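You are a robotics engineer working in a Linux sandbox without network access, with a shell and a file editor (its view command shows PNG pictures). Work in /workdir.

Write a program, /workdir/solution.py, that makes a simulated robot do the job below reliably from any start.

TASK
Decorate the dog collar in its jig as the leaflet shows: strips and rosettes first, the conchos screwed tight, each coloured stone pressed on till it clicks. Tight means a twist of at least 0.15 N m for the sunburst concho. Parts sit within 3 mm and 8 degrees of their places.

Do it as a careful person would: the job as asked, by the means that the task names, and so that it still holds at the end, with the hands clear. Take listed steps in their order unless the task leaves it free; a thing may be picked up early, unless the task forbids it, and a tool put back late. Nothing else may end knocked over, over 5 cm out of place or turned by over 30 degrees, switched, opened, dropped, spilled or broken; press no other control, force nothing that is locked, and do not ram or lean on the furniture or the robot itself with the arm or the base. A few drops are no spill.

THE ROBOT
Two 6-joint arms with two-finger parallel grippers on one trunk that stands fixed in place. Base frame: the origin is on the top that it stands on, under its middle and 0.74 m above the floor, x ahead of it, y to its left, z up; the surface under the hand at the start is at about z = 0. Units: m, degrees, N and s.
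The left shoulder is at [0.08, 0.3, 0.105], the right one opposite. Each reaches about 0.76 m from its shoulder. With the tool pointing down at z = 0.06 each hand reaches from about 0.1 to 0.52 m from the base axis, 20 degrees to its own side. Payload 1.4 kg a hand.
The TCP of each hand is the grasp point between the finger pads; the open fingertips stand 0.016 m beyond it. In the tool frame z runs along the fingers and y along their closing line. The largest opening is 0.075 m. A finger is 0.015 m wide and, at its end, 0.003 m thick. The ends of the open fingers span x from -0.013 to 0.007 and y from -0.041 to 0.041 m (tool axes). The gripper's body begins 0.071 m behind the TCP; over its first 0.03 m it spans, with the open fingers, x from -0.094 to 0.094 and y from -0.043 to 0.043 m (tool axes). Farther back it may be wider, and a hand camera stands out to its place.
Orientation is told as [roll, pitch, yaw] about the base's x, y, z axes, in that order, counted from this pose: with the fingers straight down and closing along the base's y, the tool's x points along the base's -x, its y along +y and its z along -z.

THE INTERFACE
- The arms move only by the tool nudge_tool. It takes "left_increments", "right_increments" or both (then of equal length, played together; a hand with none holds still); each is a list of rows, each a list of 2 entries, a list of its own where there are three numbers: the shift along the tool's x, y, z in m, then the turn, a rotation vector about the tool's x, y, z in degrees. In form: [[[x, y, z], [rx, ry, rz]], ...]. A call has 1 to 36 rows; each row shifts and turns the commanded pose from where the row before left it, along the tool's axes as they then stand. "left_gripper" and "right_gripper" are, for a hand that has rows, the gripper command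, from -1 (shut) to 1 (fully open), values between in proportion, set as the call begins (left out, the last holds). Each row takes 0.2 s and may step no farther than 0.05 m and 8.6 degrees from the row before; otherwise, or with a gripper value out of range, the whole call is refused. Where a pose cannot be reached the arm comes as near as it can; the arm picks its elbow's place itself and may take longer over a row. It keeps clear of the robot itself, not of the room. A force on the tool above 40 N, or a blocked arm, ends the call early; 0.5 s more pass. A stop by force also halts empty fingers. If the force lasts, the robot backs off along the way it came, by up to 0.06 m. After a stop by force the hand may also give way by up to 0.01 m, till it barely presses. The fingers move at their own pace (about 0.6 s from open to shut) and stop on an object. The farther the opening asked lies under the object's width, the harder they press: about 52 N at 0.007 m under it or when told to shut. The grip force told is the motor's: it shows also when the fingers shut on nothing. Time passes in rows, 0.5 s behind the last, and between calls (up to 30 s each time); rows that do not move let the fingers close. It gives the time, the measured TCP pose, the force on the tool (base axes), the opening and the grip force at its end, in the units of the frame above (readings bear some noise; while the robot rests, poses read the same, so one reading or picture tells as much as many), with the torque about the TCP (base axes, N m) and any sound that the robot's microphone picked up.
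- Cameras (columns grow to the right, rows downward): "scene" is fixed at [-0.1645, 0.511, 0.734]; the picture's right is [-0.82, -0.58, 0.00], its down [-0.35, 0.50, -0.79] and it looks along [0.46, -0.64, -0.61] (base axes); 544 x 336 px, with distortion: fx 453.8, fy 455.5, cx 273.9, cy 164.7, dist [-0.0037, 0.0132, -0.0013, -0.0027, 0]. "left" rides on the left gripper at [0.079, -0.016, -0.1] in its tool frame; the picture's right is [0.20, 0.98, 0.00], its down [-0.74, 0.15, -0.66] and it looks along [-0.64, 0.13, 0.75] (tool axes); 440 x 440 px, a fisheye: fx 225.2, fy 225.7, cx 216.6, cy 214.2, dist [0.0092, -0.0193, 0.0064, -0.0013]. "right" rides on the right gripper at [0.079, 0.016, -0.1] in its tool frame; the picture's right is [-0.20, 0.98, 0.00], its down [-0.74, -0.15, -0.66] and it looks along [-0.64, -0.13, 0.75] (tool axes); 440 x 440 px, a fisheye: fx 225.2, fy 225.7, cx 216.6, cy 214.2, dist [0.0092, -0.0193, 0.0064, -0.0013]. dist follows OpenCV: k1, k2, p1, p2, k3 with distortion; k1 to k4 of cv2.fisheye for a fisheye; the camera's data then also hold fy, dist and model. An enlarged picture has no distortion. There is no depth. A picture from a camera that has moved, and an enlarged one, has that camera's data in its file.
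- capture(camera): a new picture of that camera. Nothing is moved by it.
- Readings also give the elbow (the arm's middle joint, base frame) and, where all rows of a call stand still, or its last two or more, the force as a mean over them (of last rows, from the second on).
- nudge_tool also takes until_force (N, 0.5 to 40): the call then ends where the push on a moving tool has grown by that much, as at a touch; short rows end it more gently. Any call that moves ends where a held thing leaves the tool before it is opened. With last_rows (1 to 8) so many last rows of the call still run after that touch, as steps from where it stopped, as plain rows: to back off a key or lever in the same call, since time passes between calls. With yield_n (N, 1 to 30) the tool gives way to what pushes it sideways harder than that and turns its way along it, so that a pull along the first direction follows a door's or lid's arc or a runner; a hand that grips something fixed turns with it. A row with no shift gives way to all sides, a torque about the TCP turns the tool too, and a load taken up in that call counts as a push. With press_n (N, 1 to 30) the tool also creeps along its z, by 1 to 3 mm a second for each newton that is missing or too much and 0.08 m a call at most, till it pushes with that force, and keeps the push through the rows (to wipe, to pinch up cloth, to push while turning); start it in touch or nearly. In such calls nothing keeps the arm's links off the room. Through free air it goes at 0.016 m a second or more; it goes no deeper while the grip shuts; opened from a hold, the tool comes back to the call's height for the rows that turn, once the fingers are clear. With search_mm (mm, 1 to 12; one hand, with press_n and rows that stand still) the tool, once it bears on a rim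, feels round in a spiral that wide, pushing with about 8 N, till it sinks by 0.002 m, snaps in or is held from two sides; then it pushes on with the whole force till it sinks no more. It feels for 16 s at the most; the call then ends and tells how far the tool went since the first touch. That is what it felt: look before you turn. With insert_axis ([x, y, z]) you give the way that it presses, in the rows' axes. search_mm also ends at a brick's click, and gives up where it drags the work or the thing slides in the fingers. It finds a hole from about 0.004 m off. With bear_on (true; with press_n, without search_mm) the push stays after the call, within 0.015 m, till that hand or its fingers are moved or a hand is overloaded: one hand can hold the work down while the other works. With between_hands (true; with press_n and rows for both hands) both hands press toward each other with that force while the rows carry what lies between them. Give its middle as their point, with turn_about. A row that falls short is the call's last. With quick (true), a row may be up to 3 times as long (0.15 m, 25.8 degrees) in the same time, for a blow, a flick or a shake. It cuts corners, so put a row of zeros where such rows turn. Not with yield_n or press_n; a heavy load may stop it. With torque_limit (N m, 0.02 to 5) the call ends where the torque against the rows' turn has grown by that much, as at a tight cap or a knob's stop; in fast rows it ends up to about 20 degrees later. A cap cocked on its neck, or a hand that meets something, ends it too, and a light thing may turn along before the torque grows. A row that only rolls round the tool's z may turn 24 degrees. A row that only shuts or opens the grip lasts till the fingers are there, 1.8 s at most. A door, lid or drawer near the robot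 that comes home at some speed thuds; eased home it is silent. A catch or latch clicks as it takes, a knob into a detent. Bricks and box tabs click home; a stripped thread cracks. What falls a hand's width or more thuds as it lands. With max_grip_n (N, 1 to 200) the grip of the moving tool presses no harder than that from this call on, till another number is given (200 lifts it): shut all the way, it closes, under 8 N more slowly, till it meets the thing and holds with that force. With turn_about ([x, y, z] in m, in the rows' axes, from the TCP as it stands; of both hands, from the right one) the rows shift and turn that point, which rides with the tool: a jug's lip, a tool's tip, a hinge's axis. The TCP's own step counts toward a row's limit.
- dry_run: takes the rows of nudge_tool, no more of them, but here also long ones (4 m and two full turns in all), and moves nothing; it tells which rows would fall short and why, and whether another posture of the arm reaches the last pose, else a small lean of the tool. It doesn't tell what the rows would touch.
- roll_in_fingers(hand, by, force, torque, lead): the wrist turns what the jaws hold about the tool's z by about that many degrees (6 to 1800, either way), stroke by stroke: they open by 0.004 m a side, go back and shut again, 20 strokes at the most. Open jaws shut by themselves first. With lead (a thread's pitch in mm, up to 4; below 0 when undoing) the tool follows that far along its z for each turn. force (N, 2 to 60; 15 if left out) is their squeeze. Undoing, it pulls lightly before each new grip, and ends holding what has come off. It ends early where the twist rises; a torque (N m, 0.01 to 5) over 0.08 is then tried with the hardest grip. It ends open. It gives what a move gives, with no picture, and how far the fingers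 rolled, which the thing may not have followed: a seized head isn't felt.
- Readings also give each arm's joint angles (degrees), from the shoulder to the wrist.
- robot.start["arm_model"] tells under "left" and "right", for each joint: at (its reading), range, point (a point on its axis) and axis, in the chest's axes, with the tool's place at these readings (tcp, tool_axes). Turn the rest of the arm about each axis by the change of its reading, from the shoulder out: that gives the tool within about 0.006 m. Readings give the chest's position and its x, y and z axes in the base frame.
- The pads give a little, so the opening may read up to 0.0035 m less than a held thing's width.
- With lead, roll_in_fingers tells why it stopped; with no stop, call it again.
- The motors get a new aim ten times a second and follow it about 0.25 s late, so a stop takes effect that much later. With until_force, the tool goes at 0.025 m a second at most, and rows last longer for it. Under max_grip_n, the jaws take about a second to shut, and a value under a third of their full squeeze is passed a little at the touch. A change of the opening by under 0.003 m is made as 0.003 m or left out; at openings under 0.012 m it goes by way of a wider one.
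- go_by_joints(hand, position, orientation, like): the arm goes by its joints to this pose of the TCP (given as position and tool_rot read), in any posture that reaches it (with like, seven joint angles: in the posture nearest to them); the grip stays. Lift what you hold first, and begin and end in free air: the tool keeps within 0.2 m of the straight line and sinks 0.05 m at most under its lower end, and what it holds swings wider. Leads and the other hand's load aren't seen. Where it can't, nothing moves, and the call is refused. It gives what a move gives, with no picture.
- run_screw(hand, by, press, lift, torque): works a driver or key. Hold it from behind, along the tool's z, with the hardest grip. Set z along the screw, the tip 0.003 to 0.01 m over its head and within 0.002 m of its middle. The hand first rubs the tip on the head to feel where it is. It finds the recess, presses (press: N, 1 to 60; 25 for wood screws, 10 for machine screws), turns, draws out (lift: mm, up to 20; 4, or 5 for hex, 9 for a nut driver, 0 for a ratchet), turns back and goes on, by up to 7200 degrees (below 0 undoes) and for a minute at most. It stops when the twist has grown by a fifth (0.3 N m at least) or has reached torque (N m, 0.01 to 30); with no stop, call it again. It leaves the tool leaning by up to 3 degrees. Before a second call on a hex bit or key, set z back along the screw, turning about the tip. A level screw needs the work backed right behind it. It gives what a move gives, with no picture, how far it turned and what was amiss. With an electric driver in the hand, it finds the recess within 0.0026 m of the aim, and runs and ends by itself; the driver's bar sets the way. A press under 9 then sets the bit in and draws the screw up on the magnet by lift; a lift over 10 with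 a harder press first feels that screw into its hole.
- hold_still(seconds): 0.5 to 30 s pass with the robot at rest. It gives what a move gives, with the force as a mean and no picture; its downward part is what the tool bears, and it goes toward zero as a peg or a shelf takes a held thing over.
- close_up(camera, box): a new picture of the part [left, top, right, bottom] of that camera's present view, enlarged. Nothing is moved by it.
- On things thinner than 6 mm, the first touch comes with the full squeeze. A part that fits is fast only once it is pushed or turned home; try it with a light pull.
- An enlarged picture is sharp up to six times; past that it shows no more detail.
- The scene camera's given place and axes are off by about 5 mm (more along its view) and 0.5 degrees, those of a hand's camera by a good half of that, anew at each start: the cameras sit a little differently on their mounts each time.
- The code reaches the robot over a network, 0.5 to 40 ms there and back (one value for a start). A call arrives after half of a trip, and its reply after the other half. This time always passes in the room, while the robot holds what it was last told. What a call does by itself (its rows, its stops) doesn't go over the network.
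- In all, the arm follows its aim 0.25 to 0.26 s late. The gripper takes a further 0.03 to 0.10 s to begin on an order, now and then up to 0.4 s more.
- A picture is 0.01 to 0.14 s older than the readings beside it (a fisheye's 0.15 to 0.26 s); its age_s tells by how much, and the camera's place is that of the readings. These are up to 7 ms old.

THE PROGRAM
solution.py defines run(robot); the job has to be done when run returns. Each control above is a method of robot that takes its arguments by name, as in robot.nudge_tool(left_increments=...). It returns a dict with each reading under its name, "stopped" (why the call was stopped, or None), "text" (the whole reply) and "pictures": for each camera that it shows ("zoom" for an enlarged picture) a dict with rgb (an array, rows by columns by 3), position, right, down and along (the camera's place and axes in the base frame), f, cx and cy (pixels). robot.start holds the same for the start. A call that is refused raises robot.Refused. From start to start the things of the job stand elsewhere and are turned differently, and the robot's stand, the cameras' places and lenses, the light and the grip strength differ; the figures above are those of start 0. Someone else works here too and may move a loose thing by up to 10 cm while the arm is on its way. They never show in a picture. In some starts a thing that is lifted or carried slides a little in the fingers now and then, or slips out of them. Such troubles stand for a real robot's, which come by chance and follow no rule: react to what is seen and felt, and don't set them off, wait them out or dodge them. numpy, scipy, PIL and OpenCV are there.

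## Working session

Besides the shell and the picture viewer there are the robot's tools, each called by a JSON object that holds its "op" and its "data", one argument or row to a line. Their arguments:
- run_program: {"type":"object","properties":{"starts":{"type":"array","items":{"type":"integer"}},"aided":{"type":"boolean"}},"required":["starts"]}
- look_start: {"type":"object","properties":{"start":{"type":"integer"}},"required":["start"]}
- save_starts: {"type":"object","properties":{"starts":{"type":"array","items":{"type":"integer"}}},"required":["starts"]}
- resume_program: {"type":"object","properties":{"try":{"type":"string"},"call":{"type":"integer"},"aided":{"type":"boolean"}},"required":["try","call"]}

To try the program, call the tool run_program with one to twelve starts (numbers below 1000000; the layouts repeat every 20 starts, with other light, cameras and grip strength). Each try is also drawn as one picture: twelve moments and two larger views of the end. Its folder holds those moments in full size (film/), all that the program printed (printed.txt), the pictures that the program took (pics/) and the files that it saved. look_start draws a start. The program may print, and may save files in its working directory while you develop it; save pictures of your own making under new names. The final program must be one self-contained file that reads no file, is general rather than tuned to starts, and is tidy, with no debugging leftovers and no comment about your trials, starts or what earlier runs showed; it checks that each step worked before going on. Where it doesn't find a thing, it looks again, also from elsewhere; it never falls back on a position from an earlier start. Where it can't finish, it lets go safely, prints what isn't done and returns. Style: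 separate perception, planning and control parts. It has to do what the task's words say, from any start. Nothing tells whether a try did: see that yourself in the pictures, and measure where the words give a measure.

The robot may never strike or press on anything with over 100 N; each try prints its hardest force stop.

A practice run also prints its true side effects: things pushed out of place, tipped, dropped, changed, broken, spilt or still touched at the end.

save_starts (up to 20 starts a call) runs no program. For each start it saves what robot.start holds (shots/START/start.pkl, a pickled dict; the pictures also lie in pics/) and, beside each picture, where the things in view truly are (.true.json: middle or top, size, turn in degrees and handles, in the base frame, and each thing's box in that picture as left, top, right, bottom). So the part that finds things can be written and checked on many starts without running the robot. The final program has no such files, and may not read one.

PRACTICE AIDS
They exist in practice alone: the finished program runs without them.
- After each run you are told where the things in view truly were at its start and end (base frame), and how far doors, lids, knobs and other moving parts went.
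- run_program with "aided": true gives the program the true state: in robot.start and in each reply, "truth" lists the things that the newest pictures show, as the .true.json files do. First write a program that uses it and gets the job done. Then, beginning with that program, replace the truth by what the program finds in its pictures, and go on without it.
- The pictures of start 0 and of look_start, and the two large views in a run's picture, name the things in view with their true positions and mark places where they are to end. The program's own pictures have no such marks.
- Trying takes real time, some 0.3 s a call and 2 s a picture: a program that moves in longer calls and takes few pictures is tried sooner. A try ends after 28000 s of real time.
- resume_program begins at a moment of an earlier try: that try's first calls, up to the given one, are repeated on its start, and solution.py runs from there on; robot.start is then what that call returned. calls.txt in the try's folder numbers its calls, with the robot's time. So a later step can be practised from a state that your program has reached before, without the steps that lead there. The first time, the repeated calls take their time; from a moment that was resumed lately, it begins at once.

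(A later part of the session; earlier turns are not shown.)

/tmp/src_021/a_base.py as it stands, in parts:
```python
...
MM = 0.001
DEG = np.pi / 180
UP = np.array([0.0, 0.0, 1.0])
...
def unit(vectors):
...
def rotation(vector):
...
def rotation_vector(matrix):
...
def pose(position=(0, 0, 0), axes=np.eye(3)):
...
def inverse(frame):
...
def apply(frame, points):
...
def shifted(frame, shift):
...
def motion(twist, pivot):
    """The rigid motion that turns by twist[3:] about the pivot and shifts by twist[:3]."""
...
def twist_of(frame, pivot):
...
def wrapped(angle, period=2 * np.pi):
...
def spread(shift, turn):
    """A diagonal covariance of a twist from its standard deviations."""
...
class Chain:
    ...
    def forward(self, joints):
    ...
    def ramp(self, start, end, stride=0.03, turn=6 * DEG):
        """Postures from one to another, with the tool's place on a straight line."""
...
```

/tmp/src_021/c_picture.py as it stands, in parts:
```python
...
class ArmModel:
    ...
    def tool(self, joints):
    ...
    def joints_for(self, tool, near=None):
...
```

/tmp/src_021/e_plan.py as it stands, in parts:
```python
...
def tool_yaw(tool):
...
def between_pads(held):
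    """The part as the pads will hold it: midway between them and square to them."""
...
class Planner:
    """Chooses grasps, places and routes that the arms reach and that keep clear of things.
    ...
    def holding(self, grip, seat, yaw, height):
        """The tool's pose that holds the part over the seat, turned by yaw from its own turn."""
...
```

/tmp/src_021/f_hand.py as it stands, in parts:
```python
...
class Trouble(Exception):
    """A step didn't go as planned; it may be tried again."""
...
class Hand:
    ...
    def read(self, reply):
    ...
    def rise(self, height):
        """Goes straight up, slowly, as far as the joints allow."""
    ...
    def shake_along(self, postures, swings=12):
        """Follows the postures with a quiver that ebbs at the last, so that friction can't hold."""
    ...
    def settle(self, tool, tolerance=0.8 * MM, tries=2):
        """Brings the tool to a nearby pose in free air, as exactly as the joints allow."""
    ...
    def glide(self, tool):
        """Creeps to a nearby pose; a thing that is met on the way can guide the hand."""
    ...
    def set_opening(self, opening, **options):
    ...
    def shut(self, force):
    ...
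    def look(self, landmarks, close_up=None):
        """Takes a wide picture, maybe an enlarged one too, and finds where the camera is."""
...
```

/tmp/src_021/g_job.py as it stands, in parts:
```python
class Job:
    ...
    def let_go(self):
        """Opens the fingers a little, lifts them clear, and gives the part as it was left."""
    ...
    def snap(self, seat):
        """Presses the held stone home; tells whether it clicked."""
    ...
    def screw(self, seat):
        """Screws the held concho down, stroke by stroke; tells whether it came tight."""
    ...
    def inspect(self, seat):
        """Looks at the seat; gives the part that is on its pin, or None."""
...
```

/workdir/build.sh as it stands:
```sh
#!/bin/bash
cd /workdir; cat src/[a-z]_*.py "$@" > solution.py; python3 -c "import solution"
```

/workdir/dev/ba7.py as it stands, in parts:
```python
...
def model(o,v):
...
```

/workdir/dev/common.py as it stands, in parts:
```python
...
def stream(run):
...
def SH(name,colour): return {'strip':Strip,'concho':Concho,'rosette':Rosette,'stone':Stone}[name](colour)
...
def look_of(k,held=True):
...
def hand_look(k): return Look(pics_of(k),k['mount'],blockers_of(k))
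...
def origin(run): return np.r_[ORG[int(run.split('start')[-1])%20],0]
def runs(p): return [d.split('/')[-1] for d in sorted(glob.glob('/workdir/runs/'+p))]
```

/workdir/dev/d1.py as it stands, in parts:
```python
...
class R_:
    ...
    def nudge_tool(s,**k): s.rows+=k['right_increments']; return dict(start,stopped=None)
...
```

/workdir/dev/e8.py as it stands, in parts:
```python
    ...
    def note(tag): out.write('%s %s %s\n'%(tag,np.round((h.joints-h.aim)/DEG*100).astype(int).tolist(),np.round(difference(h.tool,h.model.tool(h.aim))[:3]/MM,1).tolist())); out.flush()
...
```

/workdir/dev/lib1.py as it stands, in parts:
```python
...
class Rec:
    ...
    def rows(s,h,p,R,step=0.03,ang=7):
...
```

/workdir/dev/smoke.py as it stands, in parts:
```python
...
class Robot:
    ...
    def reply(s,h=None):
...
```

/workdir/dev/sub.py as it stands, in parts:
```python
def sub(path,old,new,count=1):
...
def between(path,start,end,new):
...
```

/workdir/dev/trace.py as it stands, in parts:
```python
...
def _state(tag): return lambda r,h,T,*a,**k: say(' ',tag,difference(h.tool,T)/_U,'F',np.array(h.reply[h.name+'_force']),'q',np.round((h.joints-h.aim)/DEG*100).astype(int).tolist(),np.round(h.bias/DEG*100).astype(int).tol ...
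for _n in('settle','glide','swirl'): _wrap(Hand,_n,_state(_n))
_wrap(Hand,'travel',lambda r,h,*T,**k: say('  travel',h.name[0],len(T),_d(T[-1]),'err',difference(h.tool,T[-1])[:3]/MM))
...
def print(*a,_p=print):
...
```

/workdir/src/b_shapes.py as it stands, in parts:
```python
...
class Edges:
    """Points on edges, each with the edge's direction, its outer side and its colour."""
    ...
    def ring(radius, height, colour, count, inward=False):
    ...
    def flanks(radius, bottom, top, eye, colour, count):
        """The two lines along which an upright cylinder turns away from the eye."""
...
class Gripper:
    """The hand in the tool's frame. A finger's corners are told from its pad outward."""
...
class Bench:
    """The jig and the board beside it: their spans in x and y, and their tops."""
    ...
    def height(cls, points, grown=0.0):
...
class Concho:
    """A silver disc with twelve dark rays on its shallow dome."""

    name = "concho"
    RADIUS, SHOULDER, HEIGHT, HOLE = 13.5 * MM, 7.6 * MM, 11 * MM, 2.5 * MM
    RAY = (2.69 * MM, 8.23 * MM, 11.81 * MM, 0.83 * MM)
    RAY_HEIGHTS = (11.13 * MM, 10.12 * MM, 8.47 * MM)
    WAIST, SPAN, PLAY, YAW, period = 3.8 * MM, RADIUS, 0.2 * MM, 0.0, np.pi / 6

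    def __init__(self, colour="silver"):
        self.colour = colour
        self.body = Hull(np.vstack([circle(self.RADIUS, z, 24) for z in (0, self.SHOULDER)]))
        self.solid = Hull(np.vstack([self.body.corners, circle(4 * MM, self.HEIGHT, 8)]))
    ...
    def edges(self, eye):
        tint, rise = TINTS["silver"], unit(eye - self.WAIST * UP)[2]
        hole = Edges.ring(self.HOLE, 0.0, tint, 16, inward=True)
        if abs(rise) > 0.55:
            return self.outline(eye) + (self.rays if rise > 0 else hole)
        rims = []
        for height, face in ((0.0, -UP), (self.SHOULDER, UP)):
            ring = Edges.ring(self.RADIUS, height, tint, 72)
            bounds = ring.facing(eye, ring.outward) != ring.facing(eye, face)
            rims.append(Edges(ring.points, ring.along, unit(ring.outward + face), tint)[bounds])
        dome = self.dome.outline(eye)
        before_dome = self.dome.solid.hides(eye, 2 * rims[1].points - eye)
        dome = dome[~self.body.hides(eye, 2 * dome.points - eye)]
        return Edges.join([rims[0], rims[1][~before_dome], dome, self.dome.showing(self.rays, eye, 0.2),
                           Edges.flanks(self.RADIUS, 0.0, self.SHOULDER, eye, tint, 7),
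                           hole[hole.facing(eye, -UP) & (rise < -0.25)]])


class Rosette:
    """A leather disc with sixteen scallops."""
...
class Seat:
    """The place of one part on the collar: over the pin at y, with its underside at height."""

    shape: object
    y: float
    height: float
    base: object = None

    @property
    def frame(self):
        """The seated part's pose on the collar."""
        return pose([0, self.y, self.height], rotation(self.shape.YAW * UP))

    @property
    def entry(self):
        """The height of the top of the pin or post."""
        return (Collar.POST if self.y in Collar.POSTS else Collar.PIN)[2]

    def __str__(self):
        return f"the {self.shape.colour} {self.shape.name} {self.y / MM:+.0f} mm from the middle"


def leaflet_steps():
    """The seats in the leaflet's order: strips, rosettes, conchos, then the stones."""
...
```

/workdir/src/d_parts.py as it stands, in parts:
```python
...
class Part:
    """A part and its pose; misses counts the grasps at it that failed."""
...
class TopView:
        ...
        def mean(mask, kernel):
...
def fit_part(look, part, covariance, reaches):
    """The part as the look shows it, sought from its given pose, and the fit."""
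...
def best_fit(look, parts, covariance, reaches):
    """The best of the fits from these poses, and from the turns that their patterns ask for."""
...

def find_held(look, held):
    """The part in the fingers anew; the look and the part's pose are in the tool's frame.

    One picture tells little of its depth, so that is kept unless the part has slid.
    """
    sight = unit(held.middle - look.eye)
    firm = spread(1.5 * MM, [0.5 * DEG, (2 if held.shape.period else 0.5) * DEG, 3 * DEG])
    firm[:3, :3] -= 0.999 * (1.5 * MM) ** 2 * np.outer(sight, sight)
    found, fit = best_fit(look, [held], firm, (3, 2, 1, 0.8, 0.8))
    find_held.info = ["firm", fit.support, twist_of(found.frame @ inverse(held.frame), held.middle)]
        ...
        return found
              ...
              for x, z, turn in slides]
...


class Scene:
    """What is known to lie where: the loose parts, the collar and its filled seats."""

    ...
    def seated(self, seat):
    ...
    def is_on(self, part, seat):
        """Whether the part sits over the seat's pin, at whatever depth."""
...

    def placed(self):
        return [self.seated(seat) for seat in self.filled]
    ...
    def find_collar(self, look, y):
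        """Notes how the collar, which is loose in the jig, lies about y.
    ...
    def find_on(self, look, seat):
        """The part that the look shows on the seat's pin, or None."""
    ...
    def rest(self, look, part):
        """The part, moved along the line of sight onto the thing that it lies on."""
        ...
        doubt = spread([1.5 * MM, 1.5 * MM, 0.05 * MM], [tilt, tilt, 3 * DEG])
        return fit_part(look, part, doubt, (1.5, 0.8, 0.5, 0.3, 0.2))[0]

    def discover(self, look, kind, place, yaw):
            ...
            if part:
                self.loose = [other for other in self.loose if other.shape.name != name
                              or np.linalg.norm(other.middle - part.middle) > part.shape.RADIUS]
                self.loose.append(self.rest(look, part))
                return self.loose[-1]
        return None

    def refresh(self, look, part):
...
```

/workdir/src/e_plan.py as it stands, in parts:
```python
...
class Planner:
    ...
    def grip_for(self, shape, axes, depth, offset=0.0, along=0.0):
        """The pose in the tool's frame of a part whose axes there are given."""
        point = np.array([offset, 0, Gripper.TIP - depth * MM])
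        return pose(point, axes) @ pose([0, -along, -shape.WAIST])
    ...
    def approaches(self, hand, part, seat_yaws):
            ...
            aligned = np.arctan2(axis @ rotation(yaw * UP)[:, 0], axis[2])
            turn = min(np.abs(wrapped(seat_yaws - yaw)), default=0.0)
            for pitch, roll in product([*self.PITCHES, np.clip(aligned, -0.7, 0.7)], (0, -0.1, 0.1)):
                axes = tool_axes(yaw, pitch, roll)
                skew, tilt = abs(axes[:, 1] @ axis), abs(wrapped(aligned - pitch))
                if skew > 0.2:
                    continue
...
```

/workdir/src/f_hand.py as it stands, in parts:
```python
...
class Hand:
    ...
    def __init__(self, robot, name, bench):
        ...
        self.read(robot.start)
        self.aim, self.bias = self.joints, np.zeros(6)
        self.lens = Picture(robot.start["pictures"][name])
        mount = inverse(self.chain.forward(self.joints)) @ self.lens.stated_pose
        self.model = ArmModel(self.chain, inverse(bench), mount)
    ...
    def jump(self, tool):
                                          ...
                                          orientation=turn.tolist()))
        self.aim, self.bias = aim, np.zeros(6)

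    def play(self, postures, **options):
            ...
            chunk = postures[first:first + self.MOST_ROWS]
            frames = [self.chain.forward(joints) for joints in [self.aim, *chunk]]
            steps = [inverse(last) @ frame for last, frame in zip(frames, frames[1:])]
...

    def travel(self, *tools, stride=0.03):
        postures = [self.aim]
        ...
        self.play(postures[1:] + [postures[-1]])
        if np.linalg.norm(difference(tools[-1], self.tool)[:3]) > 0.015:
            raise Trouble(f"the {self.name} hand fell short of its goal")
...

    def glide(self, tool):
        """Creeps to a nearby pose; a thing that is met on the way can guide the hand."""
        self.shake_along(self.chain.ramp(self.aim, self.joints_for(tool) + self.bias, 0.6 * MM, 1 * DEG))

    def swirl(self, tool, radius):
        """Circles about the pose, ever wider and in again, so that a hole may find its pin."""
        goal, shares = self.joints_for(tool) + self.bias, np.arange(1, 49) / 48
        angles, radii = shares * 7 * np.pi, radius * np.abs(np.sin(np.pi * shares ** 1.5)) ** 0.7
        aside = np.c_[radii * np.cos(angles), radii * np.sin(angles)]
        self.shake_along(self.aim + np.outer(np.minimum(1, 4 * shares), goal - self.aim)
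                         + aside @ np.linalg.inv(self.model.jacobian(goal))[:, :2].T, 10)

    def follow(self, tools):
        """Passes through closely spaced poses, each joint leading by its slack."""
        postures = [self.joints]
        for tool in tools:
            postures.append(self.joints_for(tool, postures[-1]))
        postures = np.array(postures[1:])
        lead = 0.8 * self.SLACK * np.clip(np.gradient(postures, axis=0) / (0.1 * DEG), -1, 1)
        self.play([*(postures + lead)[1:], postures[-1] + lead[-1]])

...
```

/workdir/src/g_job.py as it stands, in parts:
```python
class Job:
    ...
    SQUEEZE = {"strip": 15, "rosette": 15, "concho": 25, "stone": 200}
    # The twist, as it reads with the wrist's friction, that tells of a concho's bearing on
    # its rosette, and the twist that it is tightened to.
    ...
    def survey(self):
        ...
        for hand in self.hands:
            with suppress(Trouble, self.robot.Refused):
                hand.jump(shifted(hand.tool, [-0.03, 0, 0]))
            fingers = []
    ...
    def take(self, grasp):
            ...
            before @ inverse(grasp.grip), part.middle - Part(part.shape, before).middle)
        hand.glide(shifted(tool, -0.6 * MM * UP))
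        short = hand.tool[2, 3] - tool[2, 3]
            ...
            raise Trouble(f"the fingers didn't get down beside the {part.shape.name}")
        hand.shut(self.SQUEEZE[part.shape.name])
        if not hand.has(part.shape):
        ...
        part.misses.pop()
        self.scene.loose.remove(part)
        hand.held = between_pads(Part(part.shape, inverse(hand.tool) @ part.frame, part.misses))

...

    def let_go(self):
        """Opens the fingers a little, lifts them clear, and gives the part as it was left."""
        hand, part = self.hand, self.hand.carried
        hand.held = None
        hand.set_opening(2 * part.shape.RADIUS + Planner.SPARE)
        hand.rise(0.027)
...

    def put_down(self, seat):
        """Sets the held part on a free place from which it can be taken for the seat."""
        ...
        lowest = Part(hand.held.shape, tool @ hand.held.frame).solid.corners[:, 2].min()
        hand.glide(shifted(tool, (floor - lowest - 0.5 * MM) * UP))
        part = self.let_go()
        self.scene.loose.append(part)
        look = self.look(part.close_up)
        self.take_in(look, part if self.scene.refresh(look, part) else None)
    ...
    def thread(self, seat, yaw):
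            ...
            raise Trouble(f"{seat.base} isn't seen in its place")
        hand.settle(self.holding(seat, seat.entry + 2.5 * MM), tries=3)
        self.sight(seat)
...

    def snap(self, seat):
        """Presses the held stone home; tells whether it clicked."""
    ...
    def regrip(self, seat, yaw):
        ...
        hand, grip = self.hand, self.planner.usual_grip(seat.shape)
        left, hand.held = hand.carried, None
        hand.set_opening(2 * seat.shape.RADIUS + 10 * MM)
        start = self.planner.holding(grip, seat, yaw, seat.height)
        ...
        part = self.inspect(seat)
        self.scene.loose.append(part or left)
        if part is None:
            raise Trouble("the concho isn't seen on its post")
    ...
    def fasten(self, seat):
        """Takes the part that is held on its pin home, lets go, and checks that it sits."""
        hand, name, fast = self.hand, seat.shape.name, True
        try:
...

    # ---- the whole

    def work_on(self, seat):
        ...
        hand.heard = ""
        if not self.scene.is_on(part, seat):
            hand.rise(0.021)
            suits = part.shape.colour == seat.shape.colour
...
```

View /workdir/pics/m2.png

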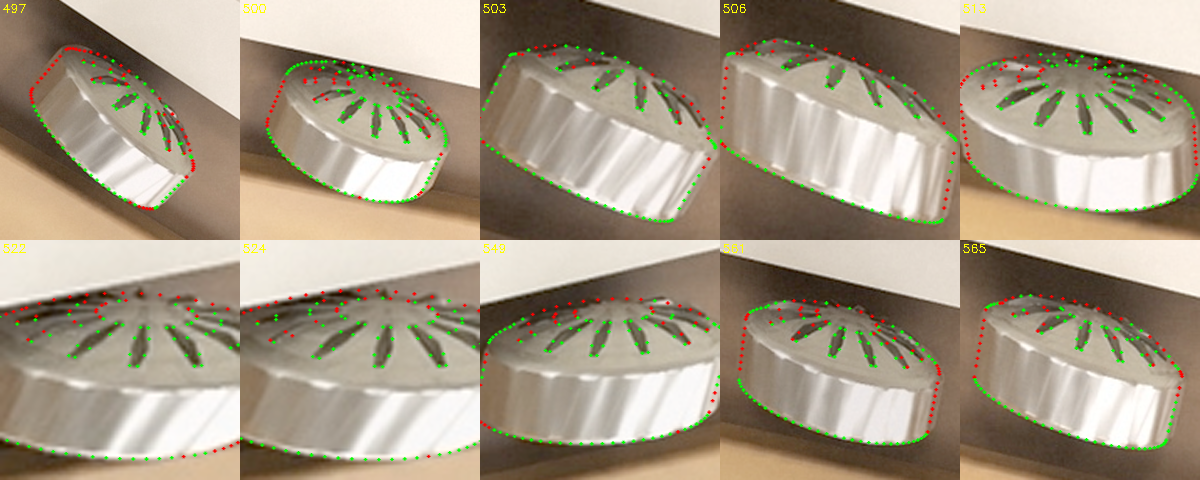

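```bash
cd /workdir/dev; cat > ed2.py <<'E'
from sub import *
# shapes
sub('b','''            ring = Edges.ring(self.RADIUS, height, tint, 72)''','''            ring = Edges.ring(self.FLUTES, height, tint, 72)''')
sub('b','''Edges.flanks(self.RADIUS, 0.0, self.SHOULDER, eye, tint, 7)''','''Edges.flanks(self.FLUTES, 0.0, self.SHOULDER, eye, tint, 7)''')
sub('b','''    RADIUS, SHOULDER, HEIGHT, HOLE = 13.5 * MM, 7.6 * MM, 11 * MM, 2.5 * MM''','''    RADIUS, FLUTES, SHOULDER, HEIGHT, HOLE = 13.5 * MM, 13.15 * MM, 7.6 * MM, 11 * MM, 2.5 * MM''')
sub('b','''    """A silver disc with twelve dark rays on its shallow dome."""''','''    """A silver disc with a fluted wall and twelve dark rays on its shallow dome."""''')
sub('b','''    def __str__(self):''','''    @property
    def threaded(self):
        """The height at which the part comes to rest on its pin before it is fastened."""
        return self.height + {"concho": 2.8 * MM, "stone": 1.3 * MM}.get(self.shape.name, 0.0)

    def __str__(self):''')
# held part
between('d','def find_held(','class Scene','''def by_its_size(look, part):
    """The part, moved along the line of sight till that roughly suits its size in the picture."""
    sized, fit = fit_part(look, part, spread(2 * MM, [0.3 * DEG, 0.3 * DEG, 0.3 * DEG]),
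                          (1.5, 1, 0.6, 0.4, 0.3))
    sight = unit(part.middle - look.eye)
    farther = (sized.middle - part.middle) @ sight + part.shape.LOOMS
    excess = (farther - np.clip(farther, -1.7 * MM, 1.7 * MM)) * (fit.support > 0.55)
    return Part(part.shape, shifted(part.frame, excess * sight))


def find_held(look, held):
    """The part in the fingers anew; the look and the part's pose are in the tool's frame.

    One picture tells little of its depth, so that is kept unless the part has slid.
    """
    sight = unit(held.middle - look.eye)
    firm = spread(1.5 * MM, [0.5 * DEG, (2 if held.shape.period else 0.5) * DEG, 3 * DEG])
    firm[:3, :3] -= 0.999 * (1.5 * MM) ** 2 * np.outer(sight, sight)
    found, fit = best_fit(look, [held], firm, (3, 2, 1, 0.8, 0.8))
    find_held.info = ["firm", fit.support, twist_of(found.frame @ inverse(held.frame), held.middle)]
    if fit.support > 0.45 and np.linalg.norm(found.middle - held.middle) < 2 * MM:
        return by_its_size(look, found)
    slides = product((0, -4 * MM, 4 * MM), (0, 3 * MM), (0, -0.3, 0.3))
    starts = [Part(held.shape, motion(np.array([x, 0, z, 0, turn, 0]), held.middle) @ held.frame)
              for x, z, turn in slides]
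    loose = spread([1.5 * MM, 0.7 * MM, 2 * MM], [1 * DEG, 10 * DEG, 3 * DEG])
    slid, other = best_fit(look, starts, loose, (4, 2.5, 1.5, 1, 0.8, 0.8))
    find_held.info += ["slid", other.support, twist_of(slid.frame @ inverse(held.frame), held.middle)]
    if other.support > max(0.45, fit.support + 0.1):
        return slid
    return by_its_size(look, found) if fit.support > 0.3 else None


''')
sub('d','''sized.middle - part.middle) @ sight + part.shape.LOOMS''','''sized.middle - part.middle) @ sight + 0.5 * MM''')
sub('d','''        return fit_part(look, part, doubt, (1.5, 0.8, 0.5, 0.3, 0.2))[0]''','''        part = fit_part(look, part, doubt, (1.5, 0.8, 0.5, 0.3, 0.2))[0]
        near_bench = Bench.height(part.middle, 0.03) > 0
        return part if near_bench or not flat else by_its_size(look, part)''')
# planner
sub('e','''        point = np.array([offset, 0, Gripper.TIP - depth * MM])''','''        lower_edge = max(0.0, shape.RADIUS * abs(axes[1, 2]) - shape.WAIST + 1.5 * MM)
        point = np.array([offset, 0, Gripper.TIP - depth * MM - lower_edge])''')
sub('e','''            turn = min(np.abs(wrapped(seat_yaws - yaw)), default=0.0)
            for pitch, roll in product([*self.PITCHES, np.clip(aligned, -0.7, 0.7)], (0, -0.1, 0.1)):''','''            turn = (min(np.abs(wrapped(seat_yaws - yaw)), default=0.0)
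                    + 0.3 * abs(wrapped(yaw - tool_yaw(hand.tool))))
            rolls = (0, -0.1, 0.1) + (-0.25, 0.25, -0.4, 0.4) * strip
            for pitch, roll in product([*self.PITCHES, np.clip(aligned, -0.7, 0.7)], rolls):''')
sub('e','''                if skew > 0.2:''','''                if skew > (0.4 if strip else 0.2):''')
# hand
sub('f','''        self.aim, self.bias = self.joints, np.zeros(6)
        self.lens''','''        self.aim, self.bias = self.joints, np.zeros(6)
        self.commanded = self.chain.forward(self.aim)
        self.lens''')
sub('f','''        self.aim, self.bias = aim, np.zeros(6)
''','''        self.aim, self.commanded = aim, goal
''')
between('f','''            frames = [self.chain.forward(joints) for joints in [self.aim''','    def travel','''            rows, commanded = [], self.commanded
            for joints in chunk:
                # The robot rounds the rows; each makes up for what the one before has lost.
                step = inverse(commanded) @ self.chain.forward(joints)
                shift, turn = step[:3, 3].round(4), (rotation_vector(step[:3, :3]) / DEG).round(2)
                commanded = commanded @ pose(shift, rotation(turn * DEG))
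                rows.append([shift.tolist(), turn.tolist()])
            self.read(self.robot.nudge_tool(**{self.name + "_increments": rows}, **options))
            self.aim, self.commanded = chunk[-1], commanded
            if self.reply["stopped"]:
                self.aim, self.commanded = self.joints, self.chain.forward(self.joints)
                raise Trouble(f"the {self.name} hand was stopped: {self.reply['stopped']}")

''')
sub('f','''self.tool)[:3]) > 0.015:''','''self.tool)[:3]) > 0.02:''')
between('f','''    def glide(self, tool):''','    def follow','''    def glide(self, tool):
        """Creeps over to the pose, then up or down to it; a thing that is met can guide the hand."""
        level = shifted(tool, (self.model.tool(self.aim - self.bias) - tool)[2, 3] * UP)
        postures = [self.aim]
        for goal in (level, level, level, tool):
            postures += self.chain.ramp(postures[-1], self.joints_for(goal) + self.bias, 0.6 * MM, 1 * DEG)
        self.shake_along(postures[1:])

    def lower(self, tool):
        """Glides down to the pose or onto what is in the way; gives how far above it that ends."""
        self.glide(tool)
        short = self.tool[2, 3] - tool[2, 3]
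        if abs(short) > 1.1 * MM:
            self.glide(shifted(tool, -np.clip(short, -2 * MM, 2 * MM) * UP))
            short = self.tool[2, 3] - tool[2, 3]
        if short > 1.5 * MM:
            self.glide(shifted(tool, (short - 1 * MM) * UP))
        return short

''')
# job
between('g','''        hand.glide(shifted(tool, -0.6 * MM * UP))''','''        hand.shut(self.SQUEEZE[part.shape.name])''','''        short = hand.lower(shifted(tool, -0.3 * MM * UP))
        if short > part.shape.WAIST + 1 * MM:
            raise Trouble(f"the fingers didn't get down beside the {part.shape.name}")
''')
sub('g','''        hand.held = between_pads(Part(part.shape, inverse(hand.tool) @ part.frame, part.misses))''','''        # The pads draw the part in a little; fingers that stayed short stand on its floor.
        drawn = shifted(part.frame, max(1 * MM, short - 1 * MM) * UP)
        hand.held = between_pads(Part(part.shape, inverse(hand.tool) @ drawn, part.misses))''')
between('g','''    def let_go(self):''','    def put_down','''    def let_go(self, shape):
        """Opens the fingers a little wider than the part, and lifts them clear of it."""
        self.hand.held = None
        self.hand.set_opening(max(2 * shape.RADIUS + Planner.SPARE, self.hand.opening))
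        self.hand.rise(0.027)

''')
sub('g','''        hand.glide(shifted(tool, (floor - lowest - 0.5 * MM) * UP))
        part = self.let_go()
        self.scene.loose.append(part)
''','''        hand.lower(shifted(tool, (floor - lowest - 0.3 * MM) * UP))
        part = hand.carried
        self.scene.loose.append(part)
        self.let_go(part.shape)
''')
between('g','''        hand.settle(self.holding(seat, seat.entry + 2.5 * MM), tries=3)''','    def snap','''        other = self.scene.find_on(look, seat) if seat.shape.name in ("concho", "stone") else None
        if other:
            self.scene.note(other)
            raise Trouble(f"a {seat.shape.name} is on the pin already")
        depth = seat.threaded + (-1.2 if seat.base else 0.3) * MM
        for aside in self.DIPS:
            hand.settle(self.holding(seat, seat.entry + 2.5 * MM))
            self.sight(seat)
            hand.glide(self.holding(seat, depth) @ pose(np.r_[aside, 0] * MM))
            _, place = self.sight(seat)
            if np.hypot(place[0], place[1] - seat.y) < 2 * MM and place[2] < (seat.threaded + seat.entry) / 2:
                return
            hand.glide(shifted(hand.tool, (seat.entry + 2.5 * MM - place[2]) * UP))
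        raise Trouble(f"the {seat.shape.name} didn't find its pin")

''')
sub('g','''    # The twist, as it reads''','''    # Where, in millimetres along the tool's x and y, a hole tries for its pin in turn.
    DIPS = ((0, 0), (0, 0), (0.9, 0), (-0.9, 0), (0, 0.8), (0, -0.8), (1.7, 0), (-1.7, 0))
    # The twist, as it reads''')
sub('g','''        left, hand.held = hand.carried, None
''','''        hand.held = None
''')
sub('g','''        self.scene.loose.append(part or left)
        if part is None:''','''        if part is None:''')
sub('g','''        self.scene.loose.remove(part)
        hand.held = Part(seat.shape, grip, left.misses)''','''        hand.held = Part(seat.shape, grip)''')
between('g','''        hand, name, fast = self.hand, seat.shape.name, True''','    # ---- the whole','''        name, misses = seat.shape.name, self.hand.held.misses
        fast = seat.base is None
        with suppress(Trouble):
            fast = fast or (self.screw(seat) if name == "concho" else self.snap(seat))
        self.let_go(seat.shape)
        part = self.inspect(seat)
        low = part and (inverse(self.scene.seated(seat).frame) @ part.frame)[2, 3] < 1.5 * MM
        if fast and (low or name == "stone"):
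            self.scene.filled.append(seat)
        else:
            self.scene.note(Part(seat.shape, (part or self.scene.seated(seat)).frame, misses))
            raise Trouble(f"{seat} doesn't sit yet")

''')
sub('g','''        if not self.scene.is_on(part, seat):
            hand.rise(0.021)''','''        if not (seat.base and self.scene.is_on(part, seat)):
            hand.rise(0.021)''')
sub('d','''                self.loose = [other for other in self.loose if other.shape.name != name
                              or np.linalg.norm(other.middle - part.middle) > part.shape.RADIUS]
                self.loose.append(self.rest(look, part))
                return self.loose[-1]
        return None
''','''                return self.note(self.rest(look, part))
        return None
''')
sub('d','''    def placed(self):''','''    def note(self, part):
        """Takes the part for a loose one, instead of any like it that was thought to lie there."""
        self.loose = [other for other in self.loose if other.shape.name != part.shape.name
                      or np.linalg.norm(other.middle - part.middle) > part.shape.RADIUS] + [part]
        return part

    def placed(self):''')
sub('/workdir/dev/trace.py',"for _n in('settle','glide','swirl')","for _n in('settle','glide')")
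E
python3 ed2.py; python3 id1.py 021_start62 concho 495 600 3; cat > o1.py <<'E'
from common import *
# would find_on(seat) fire falsely / truly with the held part hovering over the seat?
import re
seats=leaflet_steps()
for run in runs(sys.argv[1]):
    A={k['n']:k for k in stream(run) if k['tag']=='look'}; out=[]
    for l in open('/workdir/runs/%s/verbose.txt'%run):
        m=re.match(r'(\d+) +on (rosette|strip)',l)
        if not m or not A[int(m[1])]['held']: continue
        k=A[int(m[1])]; sc=Scene(0); sc.collar_pose=k['collar']; sc.filled=seats[:k['filled']]; seat=seats[k['filled']]; look=look_of(k); sc.find_collar(look,seat.y)
        p=sc.find_on(look,seat); out.append('%d:%s%.2f/%d'%(k['n'],'YES' if p else '',sc.find_on_fit.support,sc.find_on_fit.in_view))
    print(run,*out)
E
python3 o1.py '021*'
```

```text
503 0.55 0.66 [ 0.9  0.7 -2.9] [ 0.6  0.  -0.5] tilt 90 91 91 [-1.   0.1 -0. ] 3.1s
522 0.55 0.63 [ 3.9  3.8 -3.9] [ 1.9  0.8 -0.5] tilt 90 94 94 [-1.   0.1 -0.1] 2.7s
561 0.59 0.67 [ 2.1 -0.1 -4. ] [ 1.   0.2 -0.5] tilt 90 91 92 [-1.   0.1 -0. ] 3.2s
571 0.44 0.54 [ 6.6 -1.3 -2.3] [ 5.1 -0.3  0.1] tilt 90 81 80 [ 1.  -0.1  0.2] 3.2s
021_start62 263:0.00/35 377:0.02/47
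021_start63 216:0.00/51 332:0.03/71 385:0.02/44 454:YES0.85/48 573:0.03/66 623:0.08/50 814:0.05/87 846:0.02/86 878:0.05/88
021_start80
021_start81 287:0.05/61 411:0.06/52 534:0.02/49 678:0.04/70 711:0.03/86 751:0.08/79 785:0.05/63 816:0.01/74 853:0.01/68
```

```bash
cd /workdir/dev; python3 - <<'E'
from sub import *
sub('g','''        with suppress(Trouble):
            fast = fast or''','''        with suppress(Trouble, self.robot.Refused):
            fast = fast or''')
E
python3 id1.py 021_start81 rosette 165 224; cp ../pics/m1.png ../pics/m2.png; python3 - <<'E'
from common import *
A={k['n']:k for k in stream('021_start81') if k['tag']=='look'}; O=origin('start81'); ims=[]
p=Part(Rosette('red'),A[188]['held'][2])
for n in (188,193,197):
    k=A[n]; hl=hand_look(k); T=k['camera']@inverse(k['mount']); p=find_held(hl,p); info=find_held.info
    fr,fit=best_fit(hl,[p],spread(3*MM,5*DEG),(3,2,1.5,1,0.6,0.4,0.3))
    t=[(np.array(t['centre'])-O)/MM for t in k['truth'] if 'ros' in t['name'] and abs(t['centre'][1]-O[1])<.01]; tt=[t['tilt'] for t in k['truth'] if 'ros' in t['name'] and abs(t['centre'][1]-O[1])<.01]
    print(n,t,tt,Part(p.shape,T@p.frame).middle/MM,Part(p.shape,T@p.frame).tilt/DEG,info[1],'free',Part(p.shape,T@fr.frame).middle/MM,Part(p.shape,T@fr.frame).tilt/DEG,fit.support)
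E
```

```text
166 0.68 0.84 [ 3.  -0.1 -1.4] [ 2.3  0.5 -0.5] tilt 25 23 23 [-0.1  0.4  0.9] 0.0s
171 0.81 0.99 [ 0.6  0.4 -0.8] [ 0.6  0.2 -0. ] tilt 25 25 26 [-0.2  0.4  0.9] 0.0s
176 0.56 0.69 [ 1.5 -1.3 -0.1] [ 1.8 -2.1 -0.7] tilt 25 23 23 [-0.2  0.4  0.9] 0.6s
180 0.55 0.67 [ 1.4 -1.5 -0.2] [ 1.6 -2.  -0.7] tilt 25 23 23 [-0.2  0.4  0.9] 0.8s
202 0.82 0.99 [ 0.8  0.9 -0.6] [0.4 1.3 0.8] tilt 24 23 24 [-0.4  0.2  0.9] 0.1s
211 0.66 0.80 [ 1.4  1.8 -1.2] [0.1 1.6 1. ] tilt 24 24 24 [-0.3  0.2  0.9] 0.1s
218 0.54 0.66 [ 1.4 -0.1 -0.2] [1.  0.3 0.3] tilt 24 21 21 [-0.3  0.2  0.9] 0.7s
223 0.53 0.65 [ 2.  -0.1 -0.4] [1.3 0.4 0.3] tilt 24 21 20 [-0.3  0.2  0.9] 0.7s
188 [array([ 1., -2., 43.])] [3] [ 2.75 -1.29 40.72] 5.364777121437875 0.9210526315789473 free [ 1.49 -0.45 43.06] 3.0270670571981353 0.922077922077922
193 [array([-3.,  1., 29.])] [2] [-0.68  1.15 26.46] 0.7716107352270243 0.868421052631579 free [-1.85  1.96 29.24] 2.5941837542552046 0.8846153846153846
197 [array([-2.,  1., 25.])] [3] [-0.37  1.66 21.86] 0.7155474980905899 0.9342105263157895 free [-1.4   2.46 24.49] 3.2932408959355994 0.8961038961038961
```

View /workdir/pics/m2.png

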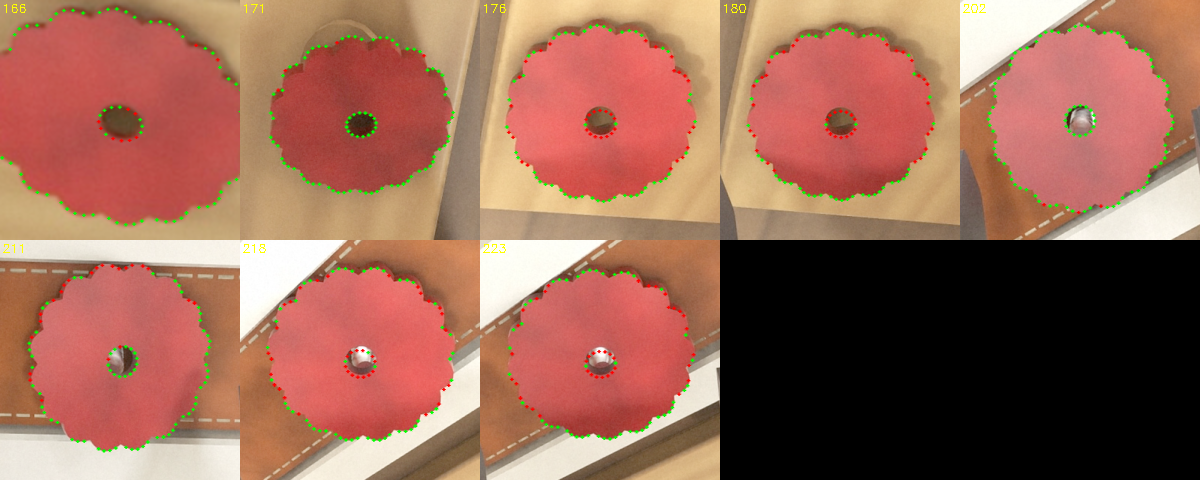

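```bash
cd /workdir/dev; cat > z4.py <<'E'
from common import *
import re
seats=leaflet_steps(); G=[]
for run in runs(sys.argv[1]):
    O=origin(run); A={k['n']:k for k in stream(run) if k['tag']=='look'}; last=-99
    for l in open('/workdir/runs/%s/verbose.txt'%run):
        m=re.match(r'(\d+) +PART at \[([^\]]*)\]',l)
        if not m: continue
        k=A[int(m[1])]; k['O']=O
        if k['n']-last>9: G.append([])
        last=k['n']; G[-1].append(k)
CZ={'strip':1.0,'rosette':1.0,'concho':5.0,'stone':6.0}
def tz(k,p):
    name=k['held'][0]; c=[t for t in k['truth'] if name in t['name'] and 'centre' in t]; t=min(c,key=lambda t:np.linalg.norm(np.array(t['centre'])-k['O']-p-CZ[name]*MM*UP)); return t['centre'][2]/MM-CZ[name],t['tilt']
def free(sd,turn): return lambda look,held: best_fit(look,[held],spread(sd*MM,np.array(turn)*DEG),(3,2,1,0.6,0.4,0.3))[0]
V={'now':find_held,'free':free(2,[4,4,4]),'mid':free(0.7,[1.5,2,3])}
R={}
for g in G:
    name=g[0]['held'][0]; sh=SH(*g[0]['held'][:2])
    if name=='stone': continue
    for v,f in V.items():
        p=Part(sh,shifted(g[0]['held'][2],-float(sys.argv[2])*MM*UP)); e=[]
        for k in g[:3]:
            p=f(hand_look(k),p); T=k['camera']@inverse(k['mount']); w=Part(sh,T@p.frame); z,t=tz(k,w.frame[:3,3]); e.append([w.frame[2,3]/MM-z,w.tilt/DEG-t])
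        lat=[np.nan]*2
        if z<20.5:
            sc=Scene(0); sc.collar_pose=k['collar']; sc.filled=seats[:k['filled']]; seat=seats[k['filled']]; sc.find_collar(look_of(k),seat.y)
            lat=(((apply(inverse(sc.collar_pose),w.frame[:3,3])-[0,seat.y,0])*[1,1,0])@T[:3,:3]/MM)[:2]
        R.setdefault((name,v),[]).append(np.r_[np.mean(e[1:],0),lat])
for key,r in sorted(R.items()): r=np.array(r); print(key,len(r),'z,tilt,x,y mean',np.nanmean(r,0),'sd',np.nanstd(r,0),'max',np.nanmax(abs(r),0))
E
python3 z4.py '021*' 1
```

```text
('concho', 'free') 11 z,tilt,x,y mean [0.65 0.49 0.16 0.09] sd [0.61 0.26 0.13 0.08] max [1.3  0.93 0.33 0.16]
('concho', 'mid') 11 z,tilt,x,y mean [0.6  0.43 0.11 0.08] sd [0.56 0.25 0.1  0.07] max [1.17 0.88 0.23 0.14]
('concho', 'now') 11 z,tilt,x,y mean [ 0.14  0.15 -0.34  0.03] sd [0.77 0.61 0.33 0.07] max [1.48 1.13 0.74 0.12]
('rosette', 'free') 10 z,tilt,x,y mean [-0.75  0.18 -0.5   0.1 ] sd [0.46 0.31 0.44 0.69] max [1.61 0.66 1.24 1.66]
('rosette', 'mid') 10 z,tilt,x,y mean [-0.71  0.1  -0.48  0.1 ] sd [0.44 0.28 0.42 0.68] max [1.57 0.49 1.21 1.67]
('rosette', 'now') 10 z,tilt,x,y mean [-0.23 -0.03  0.06  0.1 ] sd [1.07 0.69 0.38 0.66] max [2.62 1.43 0.73 1.61]
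('strip', 'free') 8 z,tilt,x,y mean [-0.2  -0.11  0.02  0.06] sd [0.37 0.28 0.51 0.42] max [0.82 0.56 0.97 0.72]
('strip', 'mid') 8 z,tilt,x,y mean [-0.2  -0.12  0.02  0.06] sd [0.36 0.28 0.51 0.42] max [0.82 0.55 0.97 0.71]
('strip', 'now') 8 z,tilt,x,y mean [-0.49 -0.28 -0.13  0.02] sd [0.33 0.45 0.51 0.42] max [1.01 1.1  0.83 0.75]
```

```bash
cd /workdir/dev; cat > ed3.py <<'E'
from sub import *
between('d','def find_held(','class Scene','''def find_held(look, held):
    """The part in the fingers anew; the look and the part's pose are in the tool's frame.

    One picture tells little of a stone's depth and tilt, so these are kept unless it has slid.
    """
    doubt, fine = spread(0.8 * MM, [1.5 * DEG, 2 * DEG, 3 * DEG]), (1, 0.6, 0.4, 0.3)
    if held.shape.name == "stone":
        sight = unit(held.middle - look.eye)
        doubt, fine = spread(1.5 * MM, 0.5 * DEG), (1, 0.8, 0.8)
        doubt[:3, :3] -= 0.999 * (1.5 * MM) ** 2 * np.outer(sight, sight)
    found, fit = best_fit(look, [held], doubt, (3, 2, *fine))
    find_held.info = ["firm", fit.support, twist_of(found.frame @ inverse(held.frame), held.middle)]
    if fit.support < 0.55 or np.linalg.norm(found.middle - held.middle) > 2 * MM:
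        slides = product((0, -4 * MM, 4 * MM), (0, 3 * MM), (0, -0.3, 0.3))
        starts = [Part(held.shape, motion(np.array([x, 0, z, 0, turn, 0]), held.middle) @ held.frame)
                  for x, z, turn in slides]
        doubt = spread([1.5 * MM, 0.7 * MM, 2 * MM], [1.5 * DEG, 10 * DEG, 3 * DEG])
        slid, other = best_fit(look, starts, doubt, (4, 2.5, 1.5, *fine))
        find_held.info += ["slid", other.support, twist_of(slid.frame @ inverse(held.frame), held.middle)]
        if other.support > fit.support + 0.1:
            found, fit = slid, other
    return by_its_size(look, found) if fit.support > 0.3 else None


''')
E
python3 ed3.py; sed -i "s/^V=.*/V={'now':find_held}/; s/    if name=='stone': continue//" z4.py; python3 z4.py '021*' 1; cd ..; ./build.sh dev/trace.py;  N=60 timeout 500 python3 dev/smoke.py 0 2>&1 | tail -5
```

```text
('concho', 'now') 11 z,tilt,x,y mean [0.62 0.44 0.13 0.08] sd [0.57 0.25 0.11 0.07] max [1.2  0.89 0.25 0.15]
('rosette', 'now') 10 z,tilt,x,y mean [-0.73  0.13 -0.49  0.1 ] sd [0.44 0.29 0.43 0.69] max [1.58 0.47 1.22 1.67]
('stone', 'now') 9 z,tilt,x,y mean [-0.07  0.05 -0.26  0.09] sd [0.81 0.34 0.44 0.25] max [1.93 0.65 0.7  0.45]
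('strip', 'now') 8 z,tilt,x,y mean [-0.2  -0.12  0.02  0.06] sd [0.37 0.28 0.51 0.42] max [0.82 0.55 0.97 0.71]
smoke ok
```

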